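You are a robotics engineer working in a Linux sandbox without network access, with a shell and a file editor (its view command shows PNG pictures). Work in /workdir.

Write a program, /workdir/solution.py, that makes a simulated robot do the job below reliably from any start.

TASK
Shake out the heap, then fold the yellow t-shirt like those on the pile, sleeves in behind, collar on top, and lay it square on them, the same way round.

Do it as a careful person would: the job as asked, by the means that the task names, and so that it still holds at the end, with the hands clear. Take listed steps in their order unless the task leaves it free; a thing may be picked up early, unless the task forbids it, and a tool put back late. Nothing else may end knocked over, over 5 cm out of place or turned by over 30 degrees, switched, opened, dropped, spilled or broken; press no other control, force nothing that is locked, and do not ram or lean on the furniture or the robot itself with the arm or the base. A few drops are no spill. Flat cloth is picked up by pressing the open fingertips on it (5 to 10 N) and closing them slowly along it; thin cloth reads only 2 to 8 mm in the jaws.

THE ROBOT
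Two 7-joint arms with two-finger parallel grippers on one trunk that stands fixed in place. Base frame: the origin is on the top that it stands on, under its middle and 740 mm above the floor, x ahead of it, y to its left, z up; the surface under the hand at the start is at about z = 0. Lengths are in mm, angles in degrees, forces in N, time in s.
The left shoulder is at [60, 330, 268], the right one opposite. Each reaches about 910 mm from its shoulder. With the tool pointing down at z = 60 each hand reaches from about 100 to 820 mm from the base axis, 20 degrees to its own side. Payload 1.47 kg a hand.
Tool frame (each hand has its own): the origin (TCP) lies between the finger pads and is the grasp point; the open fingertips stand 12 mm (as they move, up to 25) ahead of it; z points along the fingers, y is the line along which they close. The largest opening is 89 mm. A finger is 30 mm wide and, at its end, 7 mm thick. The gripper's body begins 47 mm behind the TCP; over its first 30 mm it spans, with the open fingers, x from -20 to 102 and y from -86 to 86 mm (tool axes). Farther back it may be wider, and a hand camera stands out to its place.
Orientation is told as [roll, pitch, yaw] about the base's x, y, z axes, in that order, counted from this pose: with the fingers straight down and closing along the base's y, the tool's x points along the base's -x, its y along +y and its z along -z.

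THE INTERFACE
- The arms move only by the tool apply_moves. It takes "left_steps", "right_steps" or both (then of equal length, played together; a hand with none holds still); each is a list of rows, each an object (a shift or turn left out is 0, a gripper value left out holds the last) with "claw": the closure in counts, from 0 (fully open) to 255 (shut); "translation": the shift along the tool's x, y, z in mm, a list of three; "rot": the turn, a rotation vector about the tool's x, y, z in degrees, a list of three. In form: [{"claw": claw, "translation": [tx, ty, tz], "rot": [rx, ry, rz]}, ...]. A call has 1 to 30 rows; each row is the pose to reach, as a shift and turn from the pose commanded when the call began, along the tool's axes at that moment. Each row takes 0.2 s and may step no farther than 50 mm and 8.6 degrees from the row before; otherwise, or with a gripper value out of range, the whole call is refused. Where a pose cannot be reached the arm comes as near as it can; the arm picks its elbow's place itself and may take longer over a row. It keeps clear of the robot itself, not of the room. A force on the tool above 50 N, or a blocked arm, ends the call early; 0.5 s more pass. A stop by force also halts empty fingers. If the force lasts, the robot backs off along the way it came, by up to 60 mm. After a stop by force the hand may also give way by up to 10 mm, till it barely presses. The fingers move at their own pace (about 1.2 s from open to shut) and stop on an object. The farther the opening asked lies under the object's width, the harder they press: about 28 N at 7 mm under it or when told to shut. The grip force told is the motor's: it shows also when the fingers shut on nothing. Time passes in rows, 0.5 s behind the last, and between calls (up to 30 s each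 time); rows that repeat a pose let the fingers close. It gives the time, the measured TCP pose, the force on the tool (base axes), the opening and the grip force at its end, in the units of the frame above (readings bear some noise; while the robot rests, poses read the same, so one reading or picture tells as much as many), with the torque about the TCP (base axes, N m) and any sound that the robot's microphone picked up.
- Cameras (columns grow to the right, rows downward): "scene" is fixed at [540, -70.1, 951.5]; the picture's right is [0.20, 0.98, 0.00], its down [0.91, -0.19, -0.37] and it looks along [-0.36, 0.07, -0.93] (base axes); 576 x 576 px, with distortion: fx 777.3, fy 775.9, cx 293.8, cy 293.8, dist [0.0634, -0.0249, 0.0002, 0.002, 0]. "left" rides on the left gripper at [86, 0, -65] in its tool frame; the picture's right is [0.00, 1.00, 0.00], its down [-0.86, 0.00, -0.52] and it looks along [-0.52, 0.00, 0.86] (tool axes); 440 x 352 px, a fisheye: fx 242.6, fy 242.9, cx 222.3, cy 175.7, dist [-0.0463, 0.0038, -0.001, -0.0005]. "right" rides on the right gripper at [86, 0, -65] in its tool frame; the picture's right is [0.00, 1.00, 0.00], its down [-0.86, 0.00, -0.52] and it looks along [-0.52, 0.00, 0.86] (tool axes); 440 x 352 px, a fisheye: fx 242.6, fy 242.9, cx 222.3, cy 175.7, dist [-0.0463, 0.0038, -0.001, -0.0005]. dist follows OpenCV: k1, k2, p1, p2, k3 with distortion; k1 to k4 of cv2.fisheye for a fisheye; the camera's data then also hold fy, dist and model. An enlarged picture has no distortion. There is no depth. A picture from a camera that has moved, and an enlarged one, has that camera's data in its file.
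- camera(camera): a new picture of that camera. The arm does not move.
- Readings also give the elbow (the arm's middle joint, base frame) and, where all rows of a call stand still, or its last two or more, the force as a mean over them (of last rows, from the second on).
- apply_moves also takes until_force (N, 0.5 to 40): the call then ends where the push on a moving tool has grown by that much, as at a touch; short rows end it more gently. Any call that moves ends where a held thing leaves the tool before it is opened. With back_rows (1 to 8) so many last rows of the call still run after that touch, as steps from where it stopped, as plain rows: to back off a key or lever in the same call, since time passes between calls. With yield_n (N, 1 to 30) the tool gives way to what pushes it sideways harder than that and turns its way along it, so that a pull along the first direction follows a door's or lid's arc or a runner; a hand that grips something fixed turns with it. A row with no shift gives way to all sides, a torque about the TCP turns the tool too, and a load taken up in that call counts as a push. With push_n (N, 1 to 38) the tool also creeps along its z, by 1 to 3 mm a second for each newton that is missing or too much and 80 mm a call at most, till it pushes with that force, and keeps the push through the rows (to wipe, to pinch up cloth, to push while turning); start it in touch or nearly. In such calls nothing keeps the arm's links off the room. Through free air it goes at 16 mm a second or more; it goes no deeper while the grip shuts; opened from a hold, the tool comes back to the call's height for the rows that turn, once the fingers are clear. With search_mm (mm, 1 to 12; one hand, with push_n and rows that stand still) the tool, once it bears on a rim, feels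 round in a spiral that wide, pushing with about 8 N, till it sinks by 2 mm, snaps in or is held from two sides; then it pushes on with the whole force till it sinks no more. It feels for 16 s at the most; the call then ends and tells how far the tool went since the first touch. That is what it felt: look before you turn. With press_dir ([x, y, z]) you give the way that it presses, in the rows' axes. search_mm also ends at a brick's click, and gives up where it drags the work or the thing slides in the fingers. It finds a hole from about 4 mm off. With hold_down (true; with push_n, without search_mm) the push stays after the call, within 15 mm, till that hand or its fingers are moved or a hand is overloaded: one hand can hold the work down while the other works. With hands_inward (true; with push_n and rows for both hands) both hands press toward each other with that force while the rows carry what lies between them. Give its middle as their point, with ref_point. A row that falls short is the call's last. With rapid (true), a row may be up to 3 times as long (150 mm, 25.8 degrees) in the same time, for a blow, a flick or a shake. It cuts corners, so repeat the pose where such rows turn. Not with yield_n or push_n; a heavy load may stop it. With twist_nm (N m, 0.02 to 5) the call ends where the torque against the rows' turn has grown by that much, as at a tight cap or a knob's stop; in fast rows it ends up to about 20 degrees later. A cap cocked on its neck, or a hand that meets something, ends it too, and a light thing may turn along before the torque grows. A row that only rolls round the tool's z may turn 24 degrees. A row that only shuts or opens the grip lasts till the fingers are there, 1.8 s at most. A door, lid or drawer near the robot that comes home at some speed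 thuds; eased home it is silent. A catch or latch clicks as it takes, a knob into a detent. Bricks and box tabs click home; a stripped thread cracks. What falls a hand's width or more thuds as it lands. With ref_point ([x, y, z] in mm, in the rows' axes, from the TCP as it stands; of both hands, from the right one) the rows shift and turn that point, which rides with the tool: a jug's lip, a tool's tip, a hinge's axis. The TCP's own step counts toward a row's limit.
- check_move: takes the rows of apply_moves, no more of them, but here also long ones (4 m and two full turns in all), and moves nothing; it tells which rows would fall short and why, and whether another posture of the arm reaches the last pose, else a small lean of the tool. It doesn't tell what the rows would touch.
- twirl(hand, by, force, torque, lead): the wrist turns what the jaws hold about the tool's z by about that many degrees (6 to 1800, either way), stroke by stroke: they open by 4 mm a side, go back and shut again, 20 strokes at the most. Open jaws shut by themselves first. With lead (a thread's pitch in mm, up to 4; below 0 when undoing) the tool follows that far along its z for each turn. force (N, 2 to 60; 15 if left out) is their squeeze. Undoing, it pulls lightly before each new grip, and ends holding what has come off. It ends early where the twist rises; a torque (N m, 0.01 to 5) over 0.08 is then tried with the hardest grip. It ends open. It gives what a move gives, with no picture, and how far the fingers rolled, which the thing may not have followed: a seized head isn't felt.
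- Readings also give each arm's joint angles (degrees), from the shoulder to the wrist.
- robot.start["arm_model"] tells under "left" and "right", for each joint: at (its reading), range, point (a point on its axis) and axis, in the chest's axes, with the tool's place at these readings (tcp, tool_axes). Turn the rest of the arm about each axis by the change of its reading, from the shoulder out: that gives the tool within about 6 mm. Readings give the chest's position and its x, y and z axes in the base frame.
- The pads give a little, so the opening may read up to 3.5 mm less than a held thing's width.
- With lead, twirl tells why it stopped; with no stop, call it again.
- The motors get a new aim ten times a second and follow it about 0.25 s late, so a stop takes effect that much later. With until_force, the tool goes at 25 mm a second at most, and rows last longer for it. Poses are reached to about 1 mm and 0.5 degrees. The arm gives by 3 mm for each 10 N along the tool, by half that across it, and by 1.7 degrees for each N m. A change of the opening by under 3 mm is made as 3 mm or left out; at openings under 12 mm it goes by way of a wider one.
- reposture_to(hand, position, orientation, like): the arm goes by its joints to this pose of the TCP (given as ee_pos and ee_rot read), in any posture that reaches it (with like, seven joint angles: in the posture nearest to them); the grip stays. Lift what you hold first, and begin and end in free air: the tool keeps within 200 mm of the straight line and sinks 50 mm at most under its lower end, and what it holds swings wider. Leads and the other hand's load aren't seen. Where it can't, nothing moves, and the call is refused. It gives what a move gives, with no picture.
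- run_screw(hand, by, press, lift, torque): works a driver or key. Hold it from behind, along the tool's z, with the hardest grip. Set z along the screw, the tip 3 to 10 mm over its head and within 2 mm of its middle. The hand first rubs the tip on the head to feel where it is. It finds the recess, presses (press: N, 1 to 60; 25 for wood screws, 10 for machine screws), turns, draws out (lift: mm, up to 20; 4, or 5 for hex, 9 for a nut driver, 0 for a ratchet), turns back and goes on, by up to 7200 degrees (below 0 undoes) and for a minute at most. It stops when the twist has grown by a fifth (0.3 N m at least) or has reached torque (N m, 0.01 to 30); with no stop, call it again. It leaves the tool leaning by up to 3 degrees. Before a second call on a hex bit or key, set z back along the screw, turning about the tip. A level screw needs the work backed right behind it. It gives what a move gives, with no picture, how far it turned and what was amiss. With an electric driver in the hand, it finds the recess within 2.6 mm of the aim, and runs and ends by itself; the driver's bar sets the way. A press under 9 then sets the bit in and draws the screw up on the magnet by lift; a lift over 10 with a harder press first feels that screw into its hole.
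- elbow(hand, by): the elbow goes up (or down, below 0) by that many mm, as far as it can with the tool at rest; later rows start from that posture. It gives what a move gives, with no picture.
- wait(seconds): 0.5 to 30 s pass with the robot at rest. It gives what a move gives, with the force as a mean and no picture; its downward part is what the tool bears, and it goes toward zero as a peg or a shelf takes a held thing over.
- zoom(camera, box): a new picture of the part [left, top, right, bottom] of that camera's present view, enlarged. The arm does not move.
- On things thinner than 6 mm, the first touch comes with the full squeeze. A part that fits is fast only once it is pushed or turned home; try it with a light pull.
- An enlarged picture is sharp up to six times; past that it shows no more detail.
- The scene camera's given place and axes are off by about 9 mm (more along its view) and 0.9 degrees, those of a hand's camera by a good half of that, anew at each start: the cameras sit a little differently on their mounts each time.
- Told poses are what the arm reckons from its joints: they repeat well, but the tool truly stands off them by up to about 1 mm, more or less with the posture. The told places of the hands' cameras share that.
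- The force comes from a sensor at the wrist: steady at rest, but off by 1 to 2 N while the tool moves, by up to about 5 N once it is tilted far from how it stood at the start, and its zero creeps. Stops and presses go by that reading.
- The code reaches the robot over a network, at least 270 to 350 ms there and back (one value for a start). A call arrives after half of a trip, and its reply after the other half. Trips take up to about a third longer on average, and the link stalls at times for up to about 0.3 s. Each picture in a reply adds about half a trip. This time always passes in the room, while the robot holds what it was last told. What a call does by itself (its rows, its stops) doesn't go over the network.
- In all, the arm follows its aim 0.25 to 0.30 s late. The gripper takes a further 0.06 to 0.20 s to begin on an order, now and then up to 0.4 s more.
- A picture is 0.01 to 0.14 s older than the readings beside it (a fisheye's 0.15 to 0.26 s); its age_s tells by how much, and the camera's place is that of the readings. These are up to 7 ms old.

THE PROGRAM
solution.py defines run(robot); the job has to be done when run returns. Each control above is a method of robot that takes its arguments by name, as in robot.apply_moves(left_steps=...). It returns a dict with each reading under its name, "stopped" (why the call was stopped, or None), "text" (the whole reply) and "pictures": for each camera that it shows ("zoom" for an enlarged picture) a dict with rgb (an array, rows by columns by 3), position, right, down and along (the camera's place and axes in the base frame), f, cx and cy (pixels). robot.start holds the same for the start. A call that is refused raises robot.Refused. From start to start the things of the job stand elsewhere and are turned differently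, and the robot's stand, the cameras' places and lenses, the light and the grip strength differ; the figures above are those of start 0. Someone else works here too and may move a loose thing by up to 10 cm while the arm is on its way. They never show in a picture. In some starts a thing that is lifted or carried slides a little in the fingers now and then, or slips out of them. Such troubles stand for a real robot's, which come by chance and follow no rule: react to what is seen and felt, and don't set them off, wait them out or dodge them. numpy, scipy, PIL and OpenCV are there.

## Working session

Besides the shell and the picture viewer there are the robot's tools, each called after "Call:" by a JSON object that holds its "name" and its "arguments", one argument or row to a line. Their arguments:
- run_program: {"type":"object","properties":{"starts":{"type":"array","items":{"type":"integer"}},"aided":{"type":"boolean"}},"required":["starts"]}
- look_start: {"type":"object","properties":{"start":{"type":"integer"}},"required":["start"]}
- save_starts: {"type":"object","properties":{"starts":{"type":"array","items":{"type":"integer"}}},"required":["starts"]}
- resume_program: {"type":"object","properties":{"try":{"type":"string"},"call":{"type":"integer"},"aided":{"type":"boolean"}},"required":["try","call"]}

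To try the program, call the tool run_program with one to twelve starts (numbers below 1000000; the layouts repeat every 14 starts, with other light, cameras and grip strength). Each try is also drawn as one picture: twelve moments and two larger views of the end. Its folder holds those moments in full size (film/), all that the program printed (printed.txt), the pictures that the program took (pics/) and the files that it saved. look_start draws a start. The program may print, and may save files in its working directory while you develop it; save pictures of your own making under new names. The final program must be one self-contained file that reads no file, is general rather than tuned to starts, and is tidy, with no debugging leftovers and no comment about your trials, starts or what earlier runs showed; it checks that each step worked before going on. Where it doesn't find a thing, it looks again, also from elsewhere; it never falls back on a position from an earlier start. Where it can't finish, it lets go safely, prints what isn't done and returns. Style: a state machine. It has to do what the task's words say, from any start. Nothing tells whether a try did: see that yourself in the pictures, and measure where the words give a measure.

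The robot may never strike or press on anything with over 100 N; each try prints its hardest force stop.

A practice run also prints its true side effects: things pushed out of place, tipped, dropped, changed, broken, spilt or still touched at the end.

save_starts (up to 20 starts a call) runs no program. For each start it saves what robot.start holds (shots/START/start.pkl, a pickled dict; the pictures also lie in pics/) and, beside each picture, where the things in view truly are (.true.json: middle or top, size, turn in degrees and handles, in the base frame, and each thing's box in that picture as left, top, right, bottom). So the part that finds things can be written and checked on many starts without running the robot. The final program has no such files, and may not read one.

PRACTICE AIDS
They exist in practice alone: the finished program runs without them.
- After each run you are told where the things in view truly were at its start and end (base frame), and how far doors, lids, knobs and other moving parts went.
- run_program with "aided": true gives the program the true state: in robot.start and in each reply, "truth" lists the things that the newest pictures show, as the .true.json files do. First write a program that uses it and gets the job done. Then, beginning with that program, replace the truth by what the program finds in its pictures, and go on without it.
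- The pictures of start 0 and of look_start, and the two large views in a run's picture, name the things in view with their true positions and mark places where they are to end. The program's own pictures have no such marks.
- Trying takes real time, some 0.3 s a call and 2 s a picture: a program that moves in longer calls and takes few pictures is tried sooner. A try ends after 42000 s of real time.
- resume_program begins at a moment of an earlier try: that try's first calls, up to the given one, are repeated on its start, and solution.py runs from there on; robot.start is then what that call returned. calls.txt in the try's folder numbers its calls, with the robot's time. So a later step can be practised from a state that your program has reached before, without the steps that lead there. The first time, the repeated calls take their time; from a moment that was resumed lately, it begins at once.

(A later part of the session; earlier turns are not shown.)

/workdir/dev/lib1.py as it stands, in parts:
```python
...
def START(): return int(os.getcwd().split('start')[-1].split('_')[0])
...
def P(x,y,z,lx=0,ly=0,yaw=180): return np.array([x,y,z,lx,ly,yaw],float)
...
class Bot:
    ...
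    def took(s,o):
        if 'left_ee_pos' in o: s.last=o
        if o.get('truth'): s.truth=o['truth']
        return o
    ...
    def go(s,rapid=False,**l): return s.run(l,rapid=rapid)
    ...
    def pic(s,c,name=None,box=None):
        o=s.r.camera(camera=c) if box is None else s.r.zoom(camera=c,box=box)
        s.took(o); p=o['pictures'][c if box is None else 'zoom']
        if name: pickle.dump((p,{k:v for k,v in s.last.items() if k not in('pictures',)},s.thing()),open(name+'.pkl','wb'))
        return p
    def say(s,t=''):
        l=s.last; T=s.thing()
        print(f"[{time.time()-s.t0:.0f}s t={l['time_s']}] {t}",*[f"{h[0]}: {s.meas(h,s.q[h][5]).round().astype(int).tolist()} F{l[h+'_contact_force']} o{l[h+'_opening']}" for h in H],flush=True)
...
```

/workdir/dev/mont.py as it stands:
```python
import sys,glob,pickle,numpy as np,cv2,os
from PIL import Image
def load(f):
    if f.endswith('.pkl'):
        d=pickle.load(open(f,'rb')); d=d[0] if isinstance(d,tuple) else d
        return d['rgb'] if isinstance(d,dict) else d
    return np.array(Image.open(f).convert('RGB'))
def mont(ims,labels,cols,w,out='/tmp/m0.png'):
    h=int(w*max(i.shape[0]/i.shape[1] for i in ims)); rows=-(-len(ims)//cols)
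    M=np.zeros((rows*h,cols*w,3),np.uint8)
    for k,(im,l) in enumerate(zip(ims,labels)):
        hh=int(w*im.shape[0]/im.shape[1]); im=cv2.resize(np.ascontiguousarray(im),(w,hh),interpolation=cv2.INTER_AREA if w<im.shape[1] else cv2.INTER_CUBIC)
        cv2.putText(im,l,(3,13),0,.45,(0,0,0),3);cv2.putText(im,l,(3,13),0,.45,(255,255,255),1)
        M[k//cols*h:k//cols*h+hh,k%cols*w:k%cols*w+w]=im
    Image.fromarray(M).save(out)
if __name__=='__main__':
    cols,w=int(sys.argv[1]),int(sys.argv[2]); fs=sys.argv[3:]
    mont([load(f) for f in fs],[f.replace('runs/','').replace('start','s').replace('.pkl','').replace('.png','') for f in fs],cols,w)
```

View /tmp/m0.png

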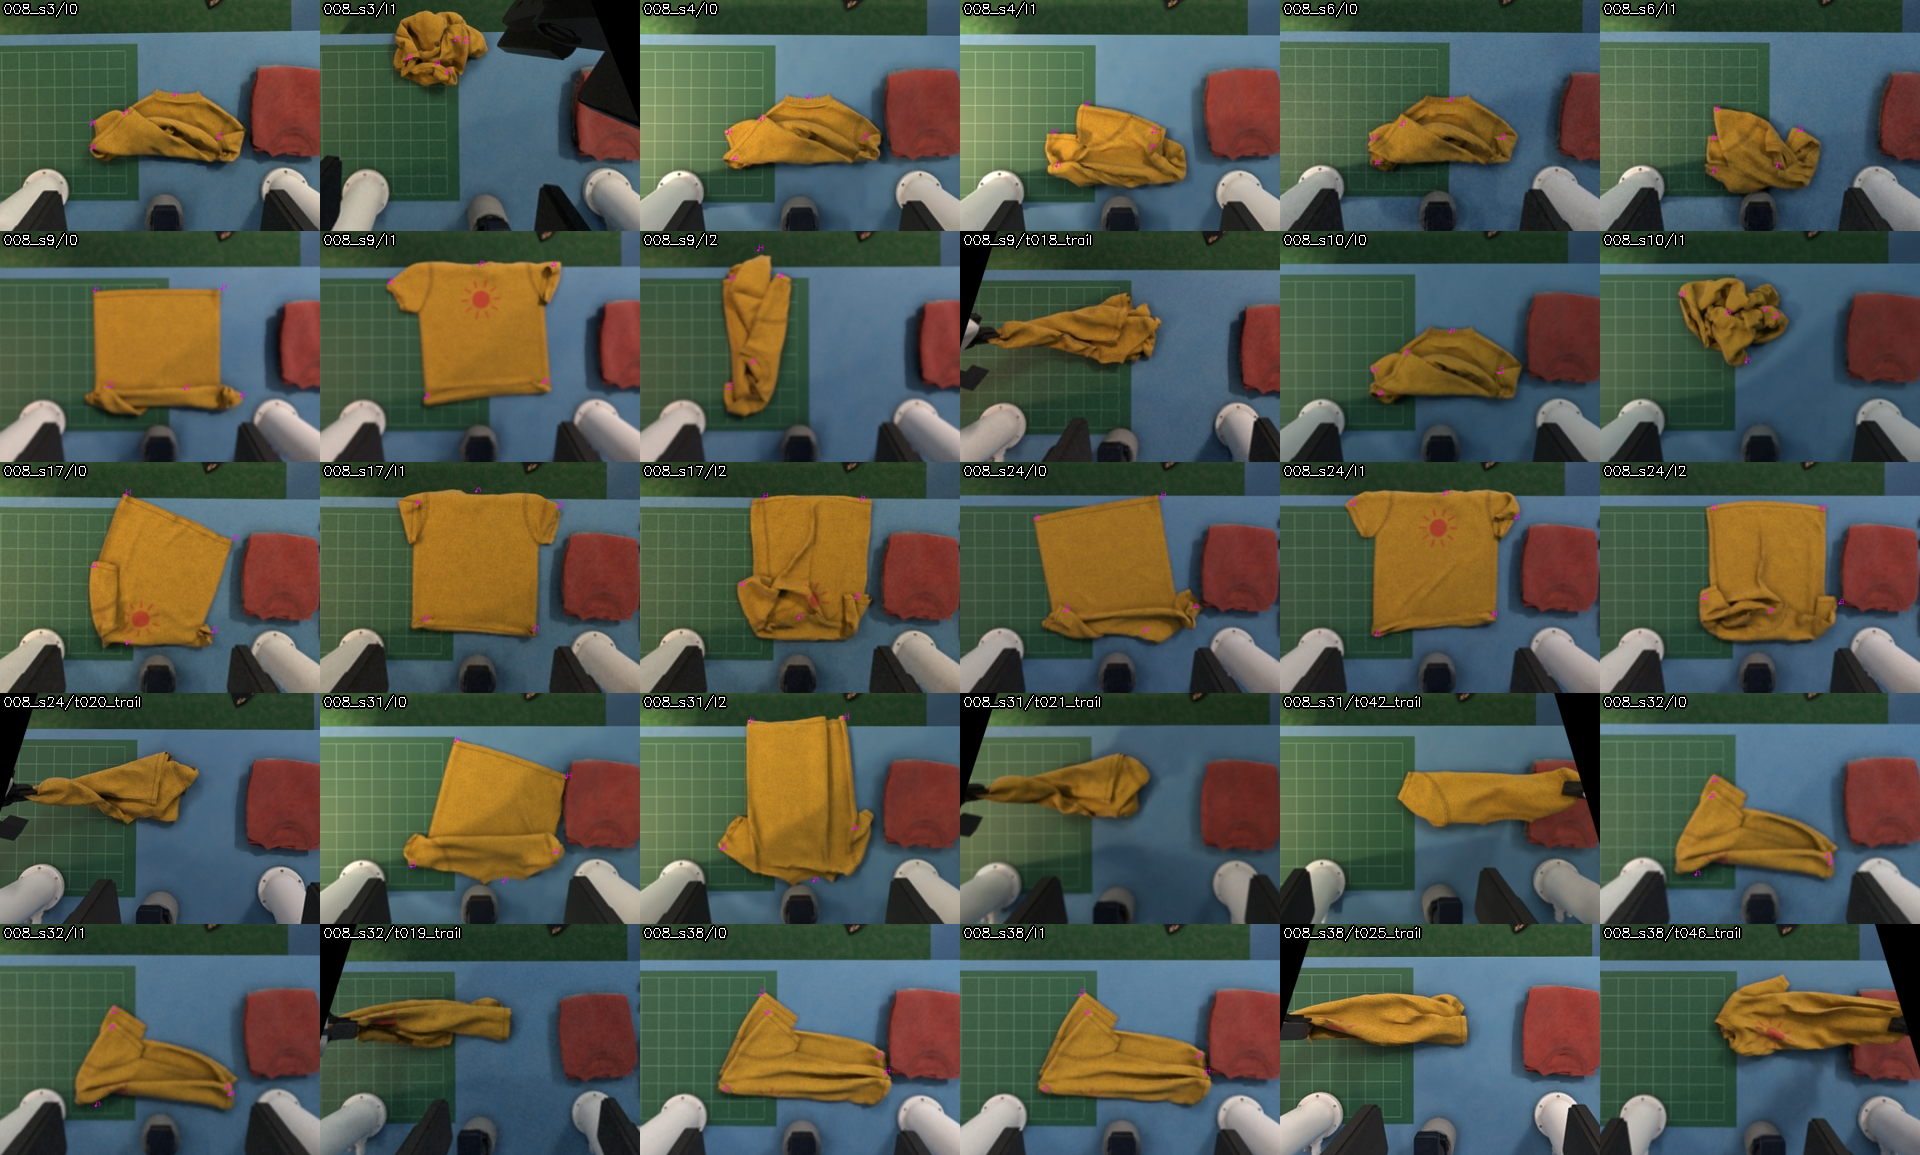

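```bash
cd /workdir; cat > dev/e7.py <<'E'
import sys
def run(robot):
    sys.stdout=open('log.txt','w')
    b=Bot(robot); S=START()
    b.go(left=P(400,200,330,0,0,180),right=P(400,-300,330,0,0,180),rapid=True)
    for h in H:
        o=b.took(robot.elbow(hand=h,by=200)); b.say('elbow'); print(o[h+'_joint angles'])
    b.go(right=P(480,-330,400,-10,0,180),left=P(420,120,330,-25,0,200),rapid=True)
    b.pic('right','a'); b.pic('left','b')
    b.go(right=P(420,-130,200,0,0,180),left=P(200,250,300,-15,-45,270),rapid=True); b.say('')
    b.pic('left','c')
    b.go(right=P(450,-330,450,0,-25,250),left=P(420,120,300,0,-45,270),rapid=True); b.say('')
    b.pic('left','d'); b.pic('right','e')
    b.go(left=P(400,200,330,0,0,180),right=P(400,-300,330,0,0,180),rapid=True); b.say('')
    o=b.took(robot.reposture_to(hand='left',position=[300,50,200],orientation=[0,0,-100])); b.say('repost'); print(o['left_joint angles'])
    sys.stdout.flush()
E
cat dev/lib1.py dev/e7.py > solution.py
```

```text
(no output)
```

Call:
{"name": "run_program", "arguments": {
  "starts": [4,0]
}}

```text
start 4: the program ran to its end; ended at 19 s after 13 calls; force stops 0; side effects: none; picture: runs/009_start4/film.png
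truly, at the start (base frame, mm): yellow t-shirt middle [360.0, -55.0, 30.0], its own corners (two of the hem, then the upper outer ends) [[441.0, -52.0, 2.0], [363.0, -24.0, 4.0], [348.0, 31.0, 1.0], [439.0, -125.0, 1.0]], the middle of its top edge [258.0, -59.0, 9.0], 18% lying open; folded red t-shirt middle [285.0, -330.0, 31.0], turned 96.0 degrees; folded grey t-shirt middle [284.0, -338.0, 10.0], turned 94.0 degrees; black thumb nut middle [372.0, -477.0, 7.0], turned 0.0 degrees; black thumb nut middle [432.0, -477.0, 7.0], turned 0.0 degrees; jaw cover middle [358.0, -630.0, 21.0], turned 90.0 degrees; burnt element middle [402.0, -630.0, 19.0], turned 90.0 degrees; new element middle [446.0, -630.0, 19.0], turned 90.0 degrees; strip rest middle [402.0, -630.0, 8.0], turned 90.0 degrees; spare sealer middle [267.0, -630.0, 56.0], turned 90.0 degrees
truly, at the end (base frame, mm): yellow t-shirt middle [360.0, -55.0, 30.0], its own corners (two of the hem, then the upper outer ends) [[441.0, -52.0, 2.0], [363.0, -24.0, 4.0], [348.0, 31.0, 1.0], [439.0, -125.0, 1.0]], the middle of its top edge [258.0, -59.0, 9.0], 18% lying open; folded red t-shirt middle [285.0, -330.0, 31.0], turned 96.0 degrees; folded grey t-shirt middle [284.0, -338.0, 10.0], turned 94.0 degrees; black thumb nut middle [372.0, -477.0, 7.0], turned 0.0 degrees; black thumb nut middle [432.0, -477.0, 7.0], turned 0.0 degrees

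start 0: the program ran to its end; ended at 19 s after 13 calls; force stops 0; side effects: none; picture: runs/009_start0/film.png
truly, at the start (base frame, mm): yellow t-shirt middle [383.0, -8.0, 30.0], its own corners (two of the hem, then the upper outer ends) [[449.0, 39.0, 2.0], [368.0, 19.0, 4.0], [325.0, 56.0, 1.0], [487.0, -22.0, 1.0]], the middle of its top edge [301.0, -69.0, 9.0], 18% lying open; folded red t-shirt middle [475.0, -272.0, 31.0], turned 140.0 degrees; folded grey t-shirt middle [479.0, -277.0, 10.0], turned 138.0 degrees; black thumb nut middle [671.0, -287.0, 7.0], turned 45.0 degrees; black thumb nut middle [713.0, -244.0, 7.0], turned 45.0 degrees; spare sealer middle [705.0, -469.0, 56.0], turned 135.0 degrees; jaw cover middle [769.0, -405.0, 21.0], turned 135.0 degrees; burnt element middle [800.0, -374.0, 19.0], turned 135.0 degrees; new element middle [831.0, -343.0, 19.0], turned 135.0 degrees; strip rest middle [800.0, -374.0, 8.0], turned 135.0 degrees; scrap tray middle [613.0, -533.0, 13.0], turned 135.0 degrees
truly, at the end (base frame, mm): yellow t-shirt middle [383.0, -8.0, 30.0], its own corners (two of the hem, then the upper outer ends) [[449.0, 39.0, 2.0], [368.0, 19.0, 4.0], [325.0, 56.0, 1.0], [487.0, -22.0, 1.0]], the middle of its top edge [301.0, -69.0, 9.0], 18% lying open; folded red t-shirt middle [475.0, -272.0, 31.0], turned 140.0 degrees; folded grey t-shirt middle [479.0, -277.0, 10.0], turned 138.0 degrees
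```

```bash
cd /workdir; cut -c1-200 runs/009_start4/log.txt; python3 dev/mont.py 3 640 runs/009_start4/[a-e].pkl runs/009_start0/[ade].pkl; python3 - <<'E'
import pickle,glob
for f in sorted(glob.glob('/workdir/runs/009_start4/*.pkl')):
    p=pickle.load(open(f,'rb'))[0]; print(f[-5:],p['position'],p['along'].round(2))
E
```

```text
[3s t=3.7] elbow l: [400, 200, 330, 0, 0, 180] F[0.3, 0.0, -0.2] o88.9 r: [400, -300, 330, 0, 0, 180] F[0.1, 0.0, 0.0] o88.9
[8.8, -22.4, 9.5, 117.9, 3.7, 84.1, 17.1]
[3s t=4.9] elbow l: [400, 200, 330, 0, 0, 180] F[-0.1, -0.2, -0.1] o88.9 r: [400, -300, 330, 0, 0, 180] F[0.2, 0.0, 0.1] o88.9
[22.2, -27.0, -12.8, 121.0, -5.8, 85.5, 11.1]
  off left 8.9 2.4 [200. 250. 300. -15. -45. 270.] [207.5 245.3 299.6 -15.  -43.8 267.8] [-20.5, -47.9, -6.2, 147.5, 30.1, 111.7, 67.8] []
  stopped stopped in row 4 (left hand): the arm was blocked (forearm on something outside); the commanded pose is now the measured one
[8s t=10.4]  l: [208, 245, 300, -15, -44, 268] F[-0.1, 0.6, -0.8] o88.9 r: [420, -135, 205, -1, -1, 180] F[0.4, -0.1, -0.2] o88.9
[10s t=12.7]  l: [420, 119, 299, -1, -45, 270] F[0.1, 0.8, -1.5] o88.9 r: [450, -331, 449, 0, -25, 250] F[1.1, 0.4, -0.1] o88.9
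[13s t=15.9]  l: [400, 200, 329, 0, 0, 180] F[-0.1, 0.0, 0.1] o88.9 r: [400, -301, 330, 0, 0, 180] F[0.2, -0.1, -0.3] o88.9
[15s t=18.6] repost l: [300, 50, 174, 0, 0, 260] F[0.0, -0.5, -0.3] o88.9 r: [400, -301, 330, 0, 0, 180] F[0.3, 0.0, -0.3] o88.9
[-30.4, -53.1, 65.0, 135.8, 47.5, 78.7, 89.7]
a.pkl [ 580.  -330.1  473. ] [-0.66 -0.   -0.75]
b.pkl [531.3 149.4 376.7] [-0.8  -0.18 -0.57]
c.pkl [223.9 368.9 301.1] [-0.17 -0.96 -0.23]
d.pkl [420.4 244.1 302. ] [-0.   -0.97 -0.24]
e.pkl [ 479.6 -220.   497. ] [-0.18 -0.8  -0.57]
```

View /tmp/m0.png

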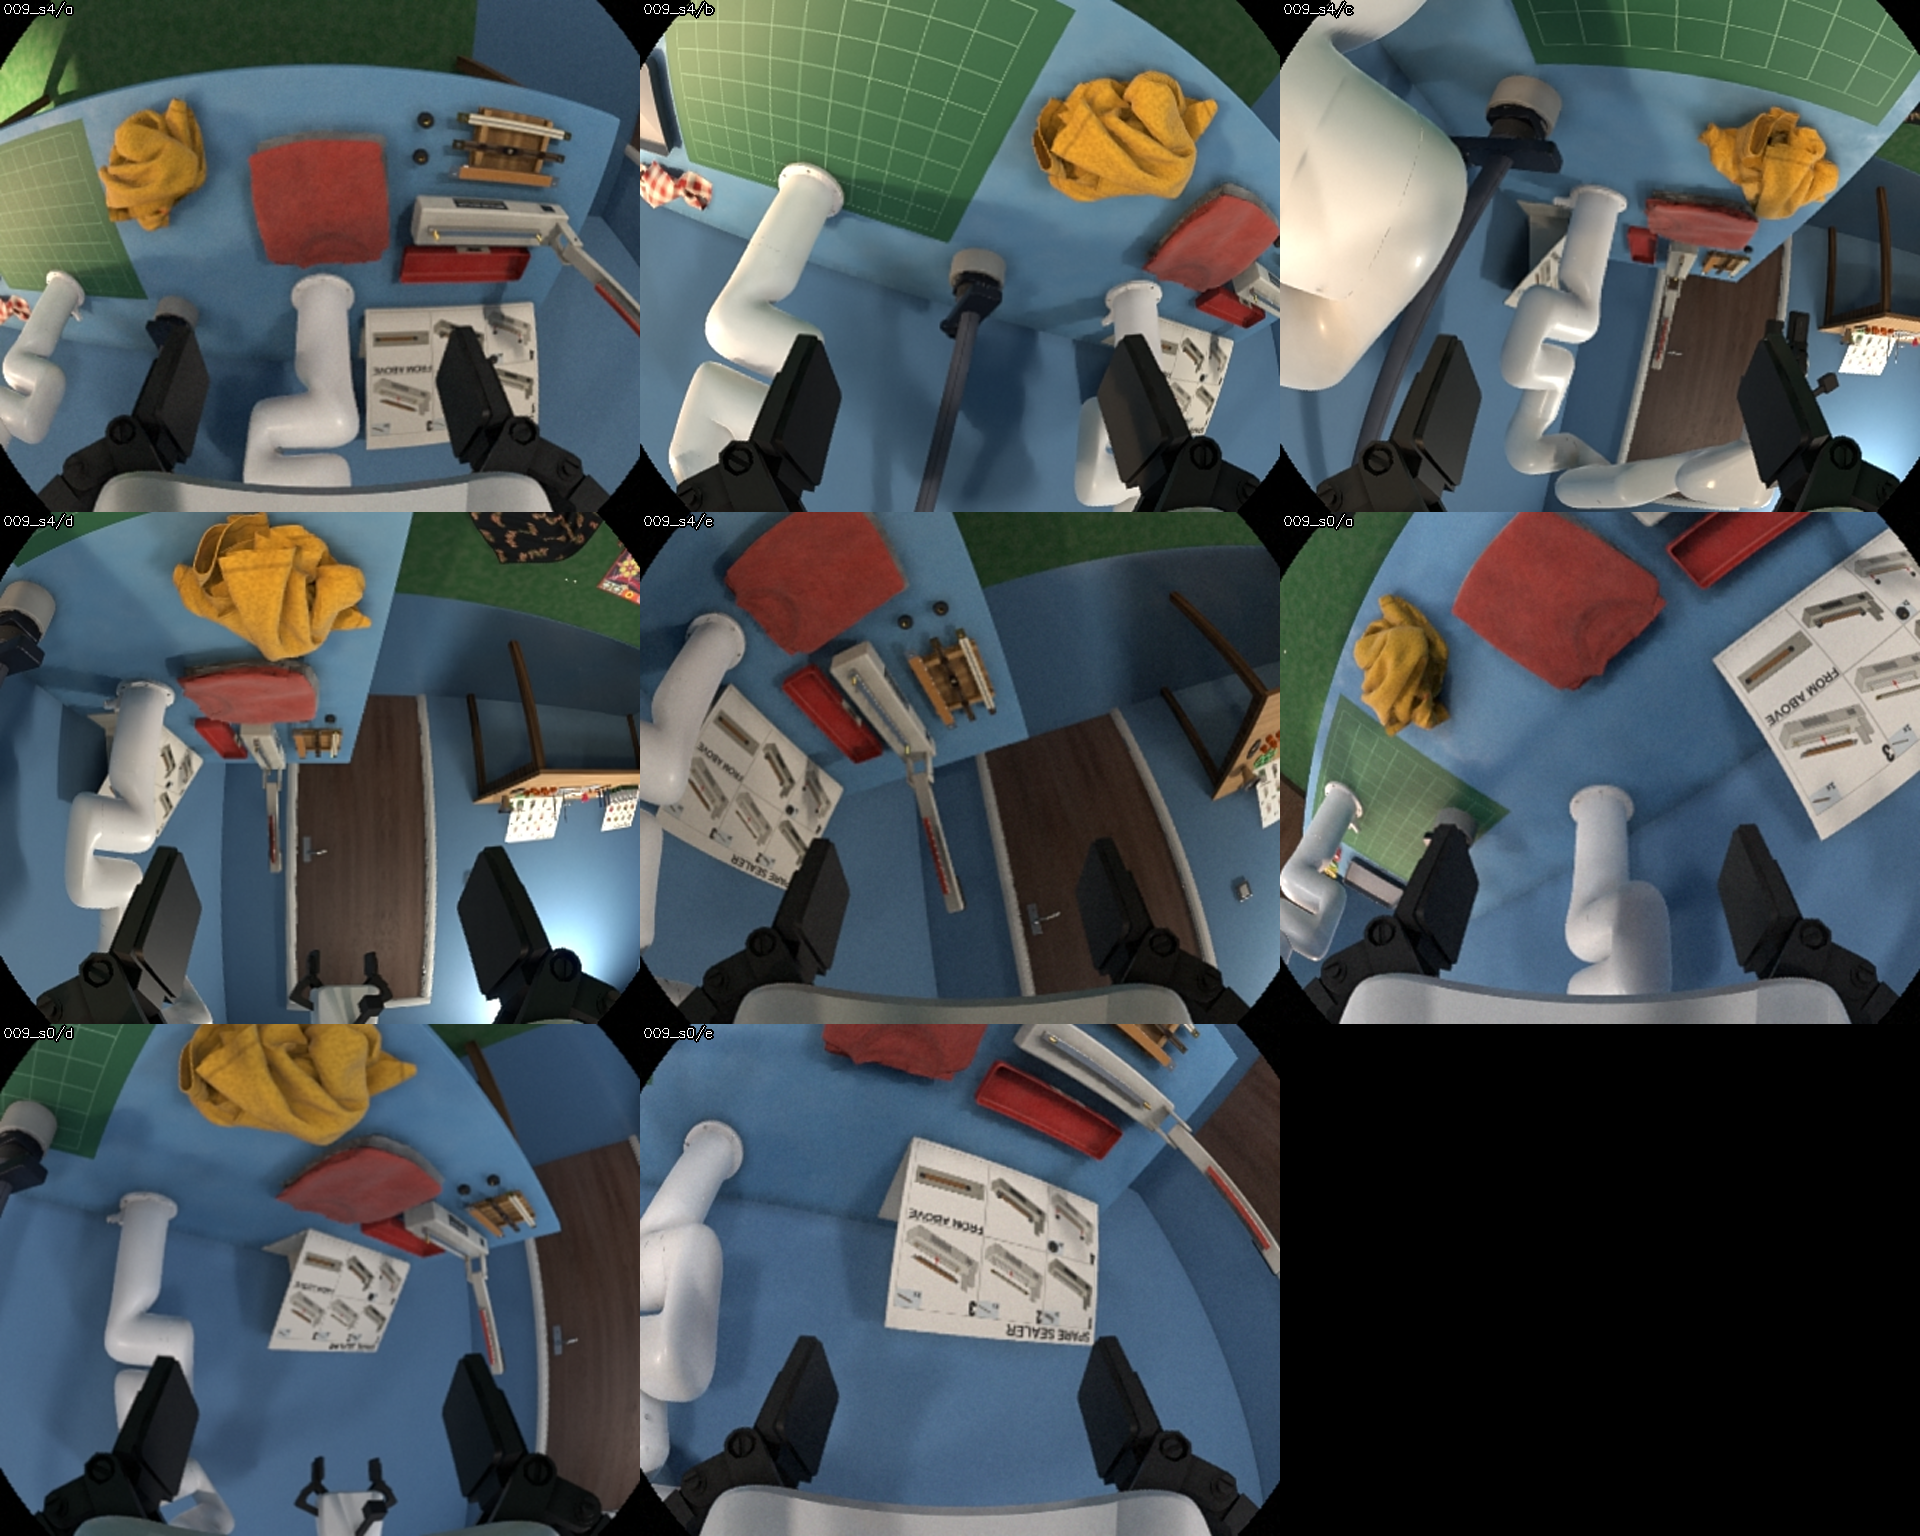

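```bash
cd /workdir && ls && ls dev runs && cat dev/lib1.py dev/lib2.py dev/e6.py
```

```text
__pycache__
dev
pics
runs
shots
solution.py
start0
dev:
e1.py
e2.py
e3.py
e4.py
e5.py
e6.py
e7.py
geo.py
lib0.py
lib1.py
lib2.py
mont.py

runs:
002_start1
003_start4
004_start4
005_start1
006_start10
006_start12
006_start3
006_start4
007_start7
007_start8
008_start10
008_start13
008_start17
008_start18
008_start24
008_start3
008_start31
008_start32
008_start38
008_start4
008_start6
008_start9
009_start0
009_start4
import numpy as np, cv2, time, os, pickle
from scipy.spatial.transform import Rotation as Rot
np.set_printoptions(precision=1,suppress=True,linewidth=200)
R0=np.diag([-1.,1.,-1.]); TIP=25.
H=('left','right'); SH={'left':np.array([60,330,268.]),'right':np.array([60,-330,268.])}
def START(): return int(os.getcwd().split('start')[-1].split('_')[0])
def axes(q):
    return Rot.from_rotvec([q[4],-q[3],0],degrees=True).as_matrix()@Rot.from_euler('z',q[5],degrees=True).as_matrix()@R0
def tcp(q): return q[:3]-TIP*axes(q)[:,2]
def P(x,y,z,lx=0,ly=0,yaw=180): return np.array([x,y,z,lx,ly,yaw],float)
def short(w): return TIP-np.interp(w,[0,8,19,33,47,61,75,89],[24.4,25,25.3,24.9,23.7,21.1,17.5,12.5])
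def counts(w): return int(round(np.clip(np.interp(w,[0,8.1,88.8],[255,230,0]),0,255)))
class Bot:
    def __init__(s,robot):
        s.r=robot; s.last=robot.start; s.t0=time.time(); s.truth=robot.start.get('truth'); s.q={}
        for h in H:
            p=s.last[h+'_ee_pos']; j7=s.last[h+'_joint angles'][6]
            az=np.degrees(np.arctan2(p[1]-SH[h][1],p[0]-SH[h][0]))
            s.q[h]=s.meas(h,az+180+(j7 if h=='left' else -j7))
    def meas(s,h,near):
        R=Rot.from_euler('xyz',s.last[h+'_ee_rot'],degrees=True).as_matrix()@R0
        z=R[:,2]; n=np.hypot(z[0],z[1])+1e-9; l=z[:2]/n*np.degrees(np.arctan2(n,-z[2]))
        M=Rot.from_rotvec([l[1],-l[0],0],degrees=True).as_matrix().T@R@R0
        yaw=np.degrees(np.arctan2(M[1,0],M[0,0])); yaw=near+(yaw-near+180)%360-180
        return np.r_[np.array(s.last[h+'_ee_pos'])+TIP*z,l,yaw]
    def took(s,o):
        if 'left_ee_pos' in o: s.last=o
        if o.get('truth'): s.truth=o['truth']
        return o
    def thing(s,n='yellow t-shirt'):
        for x in s.truth or []:
            if x['name']==n: return x
    def rows(s,h,qs,ws=None):
        r0=axes(s.q[h]); p0=tcp(s.q[h]); out=[]
        for i,q in enumerate(qs):
            d={'translation':(r0.T@(tcp(q)-p0)).tolist(),'rot':Rot.from_matrix(r0.T@axes(q)).as_rotvec(degrees=True).tolist()}
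            if ws is not None and ws[i] is not None: d['claw']=counts(ws[i])
            out.append(d)
        return out
    def play(s,paths,ws=None,**kw):
        n=len(next(iter(paths.values()))); ws=ws or {}
        for i in range(0,n,30):
            a={h+'_steps':s.rows(h,p[i:i+30],ws[h][i:i+30] if h in ws else None) for h,p in paths.items()}
            o=s.took(s.r.apply_moves(**a,**kw))
            for h,p in paths.items():
                e=p[i:i+30][-1]; m=s.meas(h,e[5])
                off=np.linalg.norm(m[:3]-e[:3]); ang=np.degrees(Rot.from_matrix(axes(m).T@axes(e)).magnitude())
                free=np.linalg.norm(o[h+'_contact_force'])<3
                s.q[h]=m if (o['stopped'] or off>8 or ang>4) else e
                if (off>8 or ang>4): print('  off',h,round(off,1),round(ang,1),e,m,o[h+'_joint angles'],[f'{k}: {v}' for k,v in o.items() if 'short' in k])
            if o['stopped']: print('  stopped',o['stopped']); break
        return o
    def seg(s,a,b,step,turn):
        n=1
        for h in b:
            n=max(n,(np.linalg.norm(b[h][:3]-a[h][:3])+TIP*np.radians(np.linalg.norm(b[h][3:5]-a[h][3:5])))/step,(np.linalg.norm(b[h][3:]-a[h][3:]))/turn)
        n=int(np.ceil(n-1e-6))
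        return {h:[a[h]+(b[h]-a[h])*k/n for k in range(1,n+1)] for h in b}
    def run(s,*legs,rapid=False,**kw):
        "legs: dicts with left/right poses, w (dict of openings), step, n"
        hands=[h for h in H if any(h in l or h in l.get('w',{}) for l in legs)]
        cur={h:s.q[h] for h in hands}; paths={h:[] for h in hands}; ws={h:[] for h in hands}
        for l in legs:
            tg={h:np.array(l.get(h,cur[h]),float) for h in hands}
            p=s.seg(cur,tg,l.get('step',140 if rapid else 46),l.get('turn',22 if rapid else 8))
            for h in hands:
                pp=p[h]+[tg[h]]*l.get('hold',0); paths[h]+=pp; ws[h]+=[l.get('w',{}).get(h)]*len(pp)
            cur=tg
        if rapid: kw['rapid']=True
        return s.play(paths,ws,**kw)
    def go(s,rapid=False,**l): return s.run(l,rapid=rapid)
    def pinch(s,tg,w0=45,z=0.,n=5):
        "tg: hand -> pose (xy, lean, yaw); hands are above"
        def at(h,w):
            q=tg[h].copy(); q[2]=z; q[:3]+=short(w)*axes(q)[:,2]; return q
        legs=[{h:at(h,w0)+[0,0,14,0,0,0] for h in tg},{**{h:at(h,w0) for h in tg},'step':7,'hold':1}]
        for w in np.linspace(w0,0,n+1)[1:]: legs.append({**{h:at(h,w)+[0,0,.01*w,0,0,0] for h in tg},'w':{h:w for h in tg}})
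        legs[-1]['hold']=1
        return s.run(*legs)
    def pic(s,c,name=None,box=None):
        o=s.r.camera(camera=c) if box is None else s.r.zoom(camera=c,box=box)
        s.took(o); p=o['pictures'][c if box is None else 'zoom']
        if name: pickle.dump((p,{k:v for k,v in s.last.items() if k not in('pictures',)},s.thing()),open(name+'.pkl','wb'))
        return p
    def say(s,t=''):
        l=s.last; T=s.thing()
        print(f"[{time.time()-s.t0:.0f}s t={l['time_s']}] {t}",*[f"{h[0]}: {s.meas(h,s.q[h][5]).round().astype(int).tolist()} F{l[h+'_contact_force']} o{l[h+'_opening']}" for h in H],flush=True)
    def tell(s):
        T=s.thing(); f=lambda v:np.array(v).astype(int).tolist()
        if T: print('     truth',f(T['own_corners']),'neck',f(T['neck']),'open',T['lies_open'],flush=True)
def project(p,Pt):
    d=np.asarray(Pt,float)-np.asarray(p['position'])
    x=d@np.asarray(p['right']); y=d@np.asarray(p['down']); z=d@np.asarray(p['along'])
    fy=p.get('fy',p['f']); k=p.get('dist')
    if p.get('model')=='fisheye':
        r=np.hypot(x,y)+1e-9; th=np.arctan2(r,z); t2=th*th
        td=th*(1+k[0]*t2+k[1]*t2**2+k[2]*t2**3+k[3]*t2**4); u=x/r*td; v=y/r*td; ok=th<1.25
    else:
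        ok=z>1; z=np.where(ok,z,1); u=x/z; v=y/z
        if k is not None:
            r2=u*u+v*v; ok&=r2<1; g=1+k[0]*r2+k[1]*r2*r2+k[4]*r2**3
            u,v=u*g+2*k[2]*u*v+k[3]*(r2+2*u*u), v*g+k[2]*(r2+2*v*v)+2*k[3]*u*v
    return np.stack([p['f']*u+p['cx'],fy*v+p['cy']],-1),ok
X1,Y1,RES=600,450,1.5
def ortho(p,z=4):
    X,Y=np.meshgrid(np.arange(X1,-50,-RES),np.arange(Y1,-450,-RES),indexing='ij')
    uv,ok=project(p,np.stack([X,Y,np.full_like(X,z)],-1)); uv=uv.astype(np.float32); uv[~ok]=-10
    return cv2.remap(np.ascontiguousarray(p['rgb']),uv[...,0],uv[...,1],cv2.INTER_LINEAR)
def px(p): return (int(round((Y1-p[1])/RES)),int(round((X1-p[0])/RES)))
def outline(im):
    h=cv2.cvtColor(cv2.GaussianBlur(im,(3,3),0),cv2.COLOR_RGB2HSV)
    m=((h[...,0]>=12)&(h[...,0]<=30)&(h[...,1]>130)&(h[...,2]>40)).astype(np.uint8)
    m=cv2.morphologyEx(m,cv2.MORPH_CLOSE,np.ones((3,3),np.uint8))
    c=max(cv2.findContours(m,cv2.RETR_EXTERNAL,cv2.CHAIN_APPROX_NONE)[0],key=cv2.contourArea)[:,0]
    return np.stack([X1-c[:,1]*RES,Y1-c[:,0]*RES],1)
def wrap(y,mid,per=180): return mid+(y-mid+per/2)%per-per/2
def az(h,p): return np.degrees(np.arctan2(p[1]-SH[h][1],p[0]-SH[h][0]))
def ang(d): return np.degrees(np.arctan2(d[1],d[0]))
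def unit(d): return np.asarray(d,float)/np.linalg.norm(d)
def pinch(b,tg,w0=50,z=0.5,n=4):
    def at(h,w):
        q=tg[h].copy(); q[2]=z; q[:3]+=short(w)*axes(q)[:,2]; return q
    legs=[{h:at(h,w0)+[0,0,16,0,0,0] for h in tg},{**{h:at(h,w0) for h in tg},'step':8,'hold':1}]
    for i,w in enumerate(list(np.linspace(w0,0,n+1)[1:])+[0,0]): legs.append({**{h:at(h,w)+[.6*(i%2),0,0,0,0,0] for h in tg},'w':{h:w for h in tg}})
    o=b.run(*legs); b.say('pinched'); return o
def look(b,name,y=0):
    b.go(left=P(290,y+10,440,15,0,180),right=P(400,-330,330,0,0,180),rapid=True,w={'left':89})
    p=b.pic('left',name,box=[60,0,380,270]); b.say('look '+name); b.tell()
    im=ortho(p); o=outline(im); v=im.copy(); T=b.thing()
    if T:
        for i,c in enumerate(T['own_corners']+[T['neck']]): cv2.putText(v,'hHsSn'[i],px(c),0,.5,(255,0,255),1); cv2.circle(v,px(c),2,(255,0,255),-1)
    cv2.imwrite(name+'.png',v[...,::-1]); print('     area',cv2.contourArea(o.astype(np.float32)))
    return o
def two(b,A,B,dA,dB,edge,zup=480,L=400,sign=-1,shake=True,force=4):
    if A[1]<B[1]: A,B,dA,dB=B,A,dB,dA
    line=ang(A-B)-90
    yl=wrap(ang(dA)-90,270+line); yr=wrap(ang(dB)-90,90+line)
    yl=yl-180 if yl>az('left',A)+335 else yl; yr=yr+180 if yr<az('right',B)+25 else yr
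    b.go(left=P(*A,110,0,0,yl),right=P(*B,110,0,0,yr),w={'left':50,'right':50},rapid=True)
    pinch(b,{'left':P(*A,0,0,0,yl),'right':P(*B,0,0,0,yr)})
    d=np.linalg.norm(A-B)/2; x=edge-60
    b.run(dict(left=P(*A,100,0,0,yl),right=P(*B,100,0,0,yr)),dict(left=P(x,d,zup,0,0,wrap(270,yl)),right=P(x,-d,zup,0,0,wrap(90,yr)))); b.say('up')
    finish(b,edge,zup,L,shake,force)
def finish(b,edge,zup,L,shake,force):
    s=lambda dl:{h:b.q[h]+np.array([0,dl if h=='left' else -dl,0,0,0,0]) for h in H}
    b.run({**s(300-b.q['left'][1]),'step':8},until_force=force); b.say('taut'); b.tell()
    q=s(-6); at=lambda x,z:{h:np.r_[x,q[h][1],z,q[h][3:]] for h in H}
    x=q['left'][0]
    if shake:
        b.run(at(x,zup),at(x+90,zup-40),at(x-40,zup),at(x+90,zup-40),at(x-40,zup),{**at(x,zup),'hold':2},rapid=True); b.say('shaken'); b.tell()
    b.run(at(edge+50,zup-60),at(edge+50,200),at(edge-100,90),at(130,30),at(105,8)); b.say('laid')
    b.run({'w':{h:40 for h in H},**at(105,12),'hold':2},at(105,100))
def trail(b,h,A,dA,edge):
    y=wrap(ang(dA)-90,az(h,A)+180); sg=1 if h=='left' else -1; o='right' if h=='left' else 'left'
    b.go(**{h:P(*A,110,0,0,y),o:P(400,-sg*330,330,0,0,180)},w={h:50},rapid=True)
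    pinch(b,{h:P(*A,0,0,0,y)})
    b.run({h:P(*A,120,0,0,y)},{h:P(330,sg*-60,520,0,0,y)}); b.say('up'); b.tell()
    b.run({h:P(330,-sg*80,400,0,0,y)},{h:P(330,sg*250,120,0,0,y)}); b.say('dragged'); b.tell()
    b.go(**{o:P(300,-sg*130,400,15,0,180)},rapid=True,w={o:89})
    name=f"t{int(b.last['time_s']):03d}_trail"
    im=ortho(b.pic(o,name,box=[60,0,380,270])); cv2.imwrite(name+'.png',im[...,::-1]); c=outline(im)
    tip=c[np.argmin(sg*c[:,1])]; near=c[np.linalg.norm(c-tip,axis=1)<50]; d=unit(tip-near.mean(0))
    return tip-20*d,d
def run(robot):
    b=Bot(robot); S=START(); T=b.thing(); c=np.array(T['centre'])[:2]; C=np.array(T['corners'])[:,:2]; b.say(f'start {S}')
    edge={3:500,4:500,10:500,6:500,9:500,13:500,1:500,2:500,5:500,12:500}.get(S%14,450)
    b.go(left=P(350,200,330,0,0,200),right=P(350,-300,330,0,0,160),rapid=True)
    def g(p,c,inset=20):
        d=unit(np.array(p[:2])-c); return np.array(p[:2])-inset*d,d
    plan={3:'sh',4:'sn',10:'sh',17:'nh',18:'oh',24:'th',31:'Th',32:'uh',38:'Uh',6:'sn',9:'th',13:'uh'}[S]
    if plan[0] in'sno':
        i,j={'s':(0,3),'n':(1,3),'o':(0,1)}[plan[0]]
        (A,dA),(B,dB)=g(C[i],c),g(C[j],c,25); two(b,A,B,dA,dB,edge)
    else:
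        A,dA=g(C[3 if plan[0] in'tT' else 1],c,23); h='left'
        B,dB=trail(b,h,A,dA,edge)
        if plan[0] in'TU':
            b.run({h:b.q[h]*[1,1,0,1,1,1]+[0,0,20,0,0,0]},{'w':{h:40},'hold':2},{h:b.q[h]})
            h='right'; B,dB=trail(b,h,B,dB,edge)
        o='right' if h=='left' else 'left'; y=wrap(ang(dB)-90,az(o,B)+180)
        b.go(**{o:P(*B,110,0,0,y)},w={o:50},rapid=True); pinch(b,{o:P(*B,0,0,0,y)})
        b.run({o:P(*B,120,0,0,y)},{k:P(edge-60,170 if k=='left' else -170,480,0,0,b.q[k][5]) for k in H}); b.say('up')
        finish(b,edge,480,400,True,4)
    for k in range(2):
        o=look(b,f'l{k}'); T=b.thing(); oc=np.array(T['own_corners'])[:,:2]; c=np.array(T['centre'])[:2]
        if plan[1]=='h' and k==0: (A,dA),(B,dB)=g(oc[0],c,25),g(oc[1],c,25)
        else:
            n=np.array(T['neck'][:2]); (A,dA),(B,dB)=[g(n+.5*(oc[i]-n),c,0) for i in(2,3)]
            dA=dB=unit(n-(oc[0]+oc[1])/2)
        two(b,A,B,dA,dB,edge)
    look(b,'l2')
```

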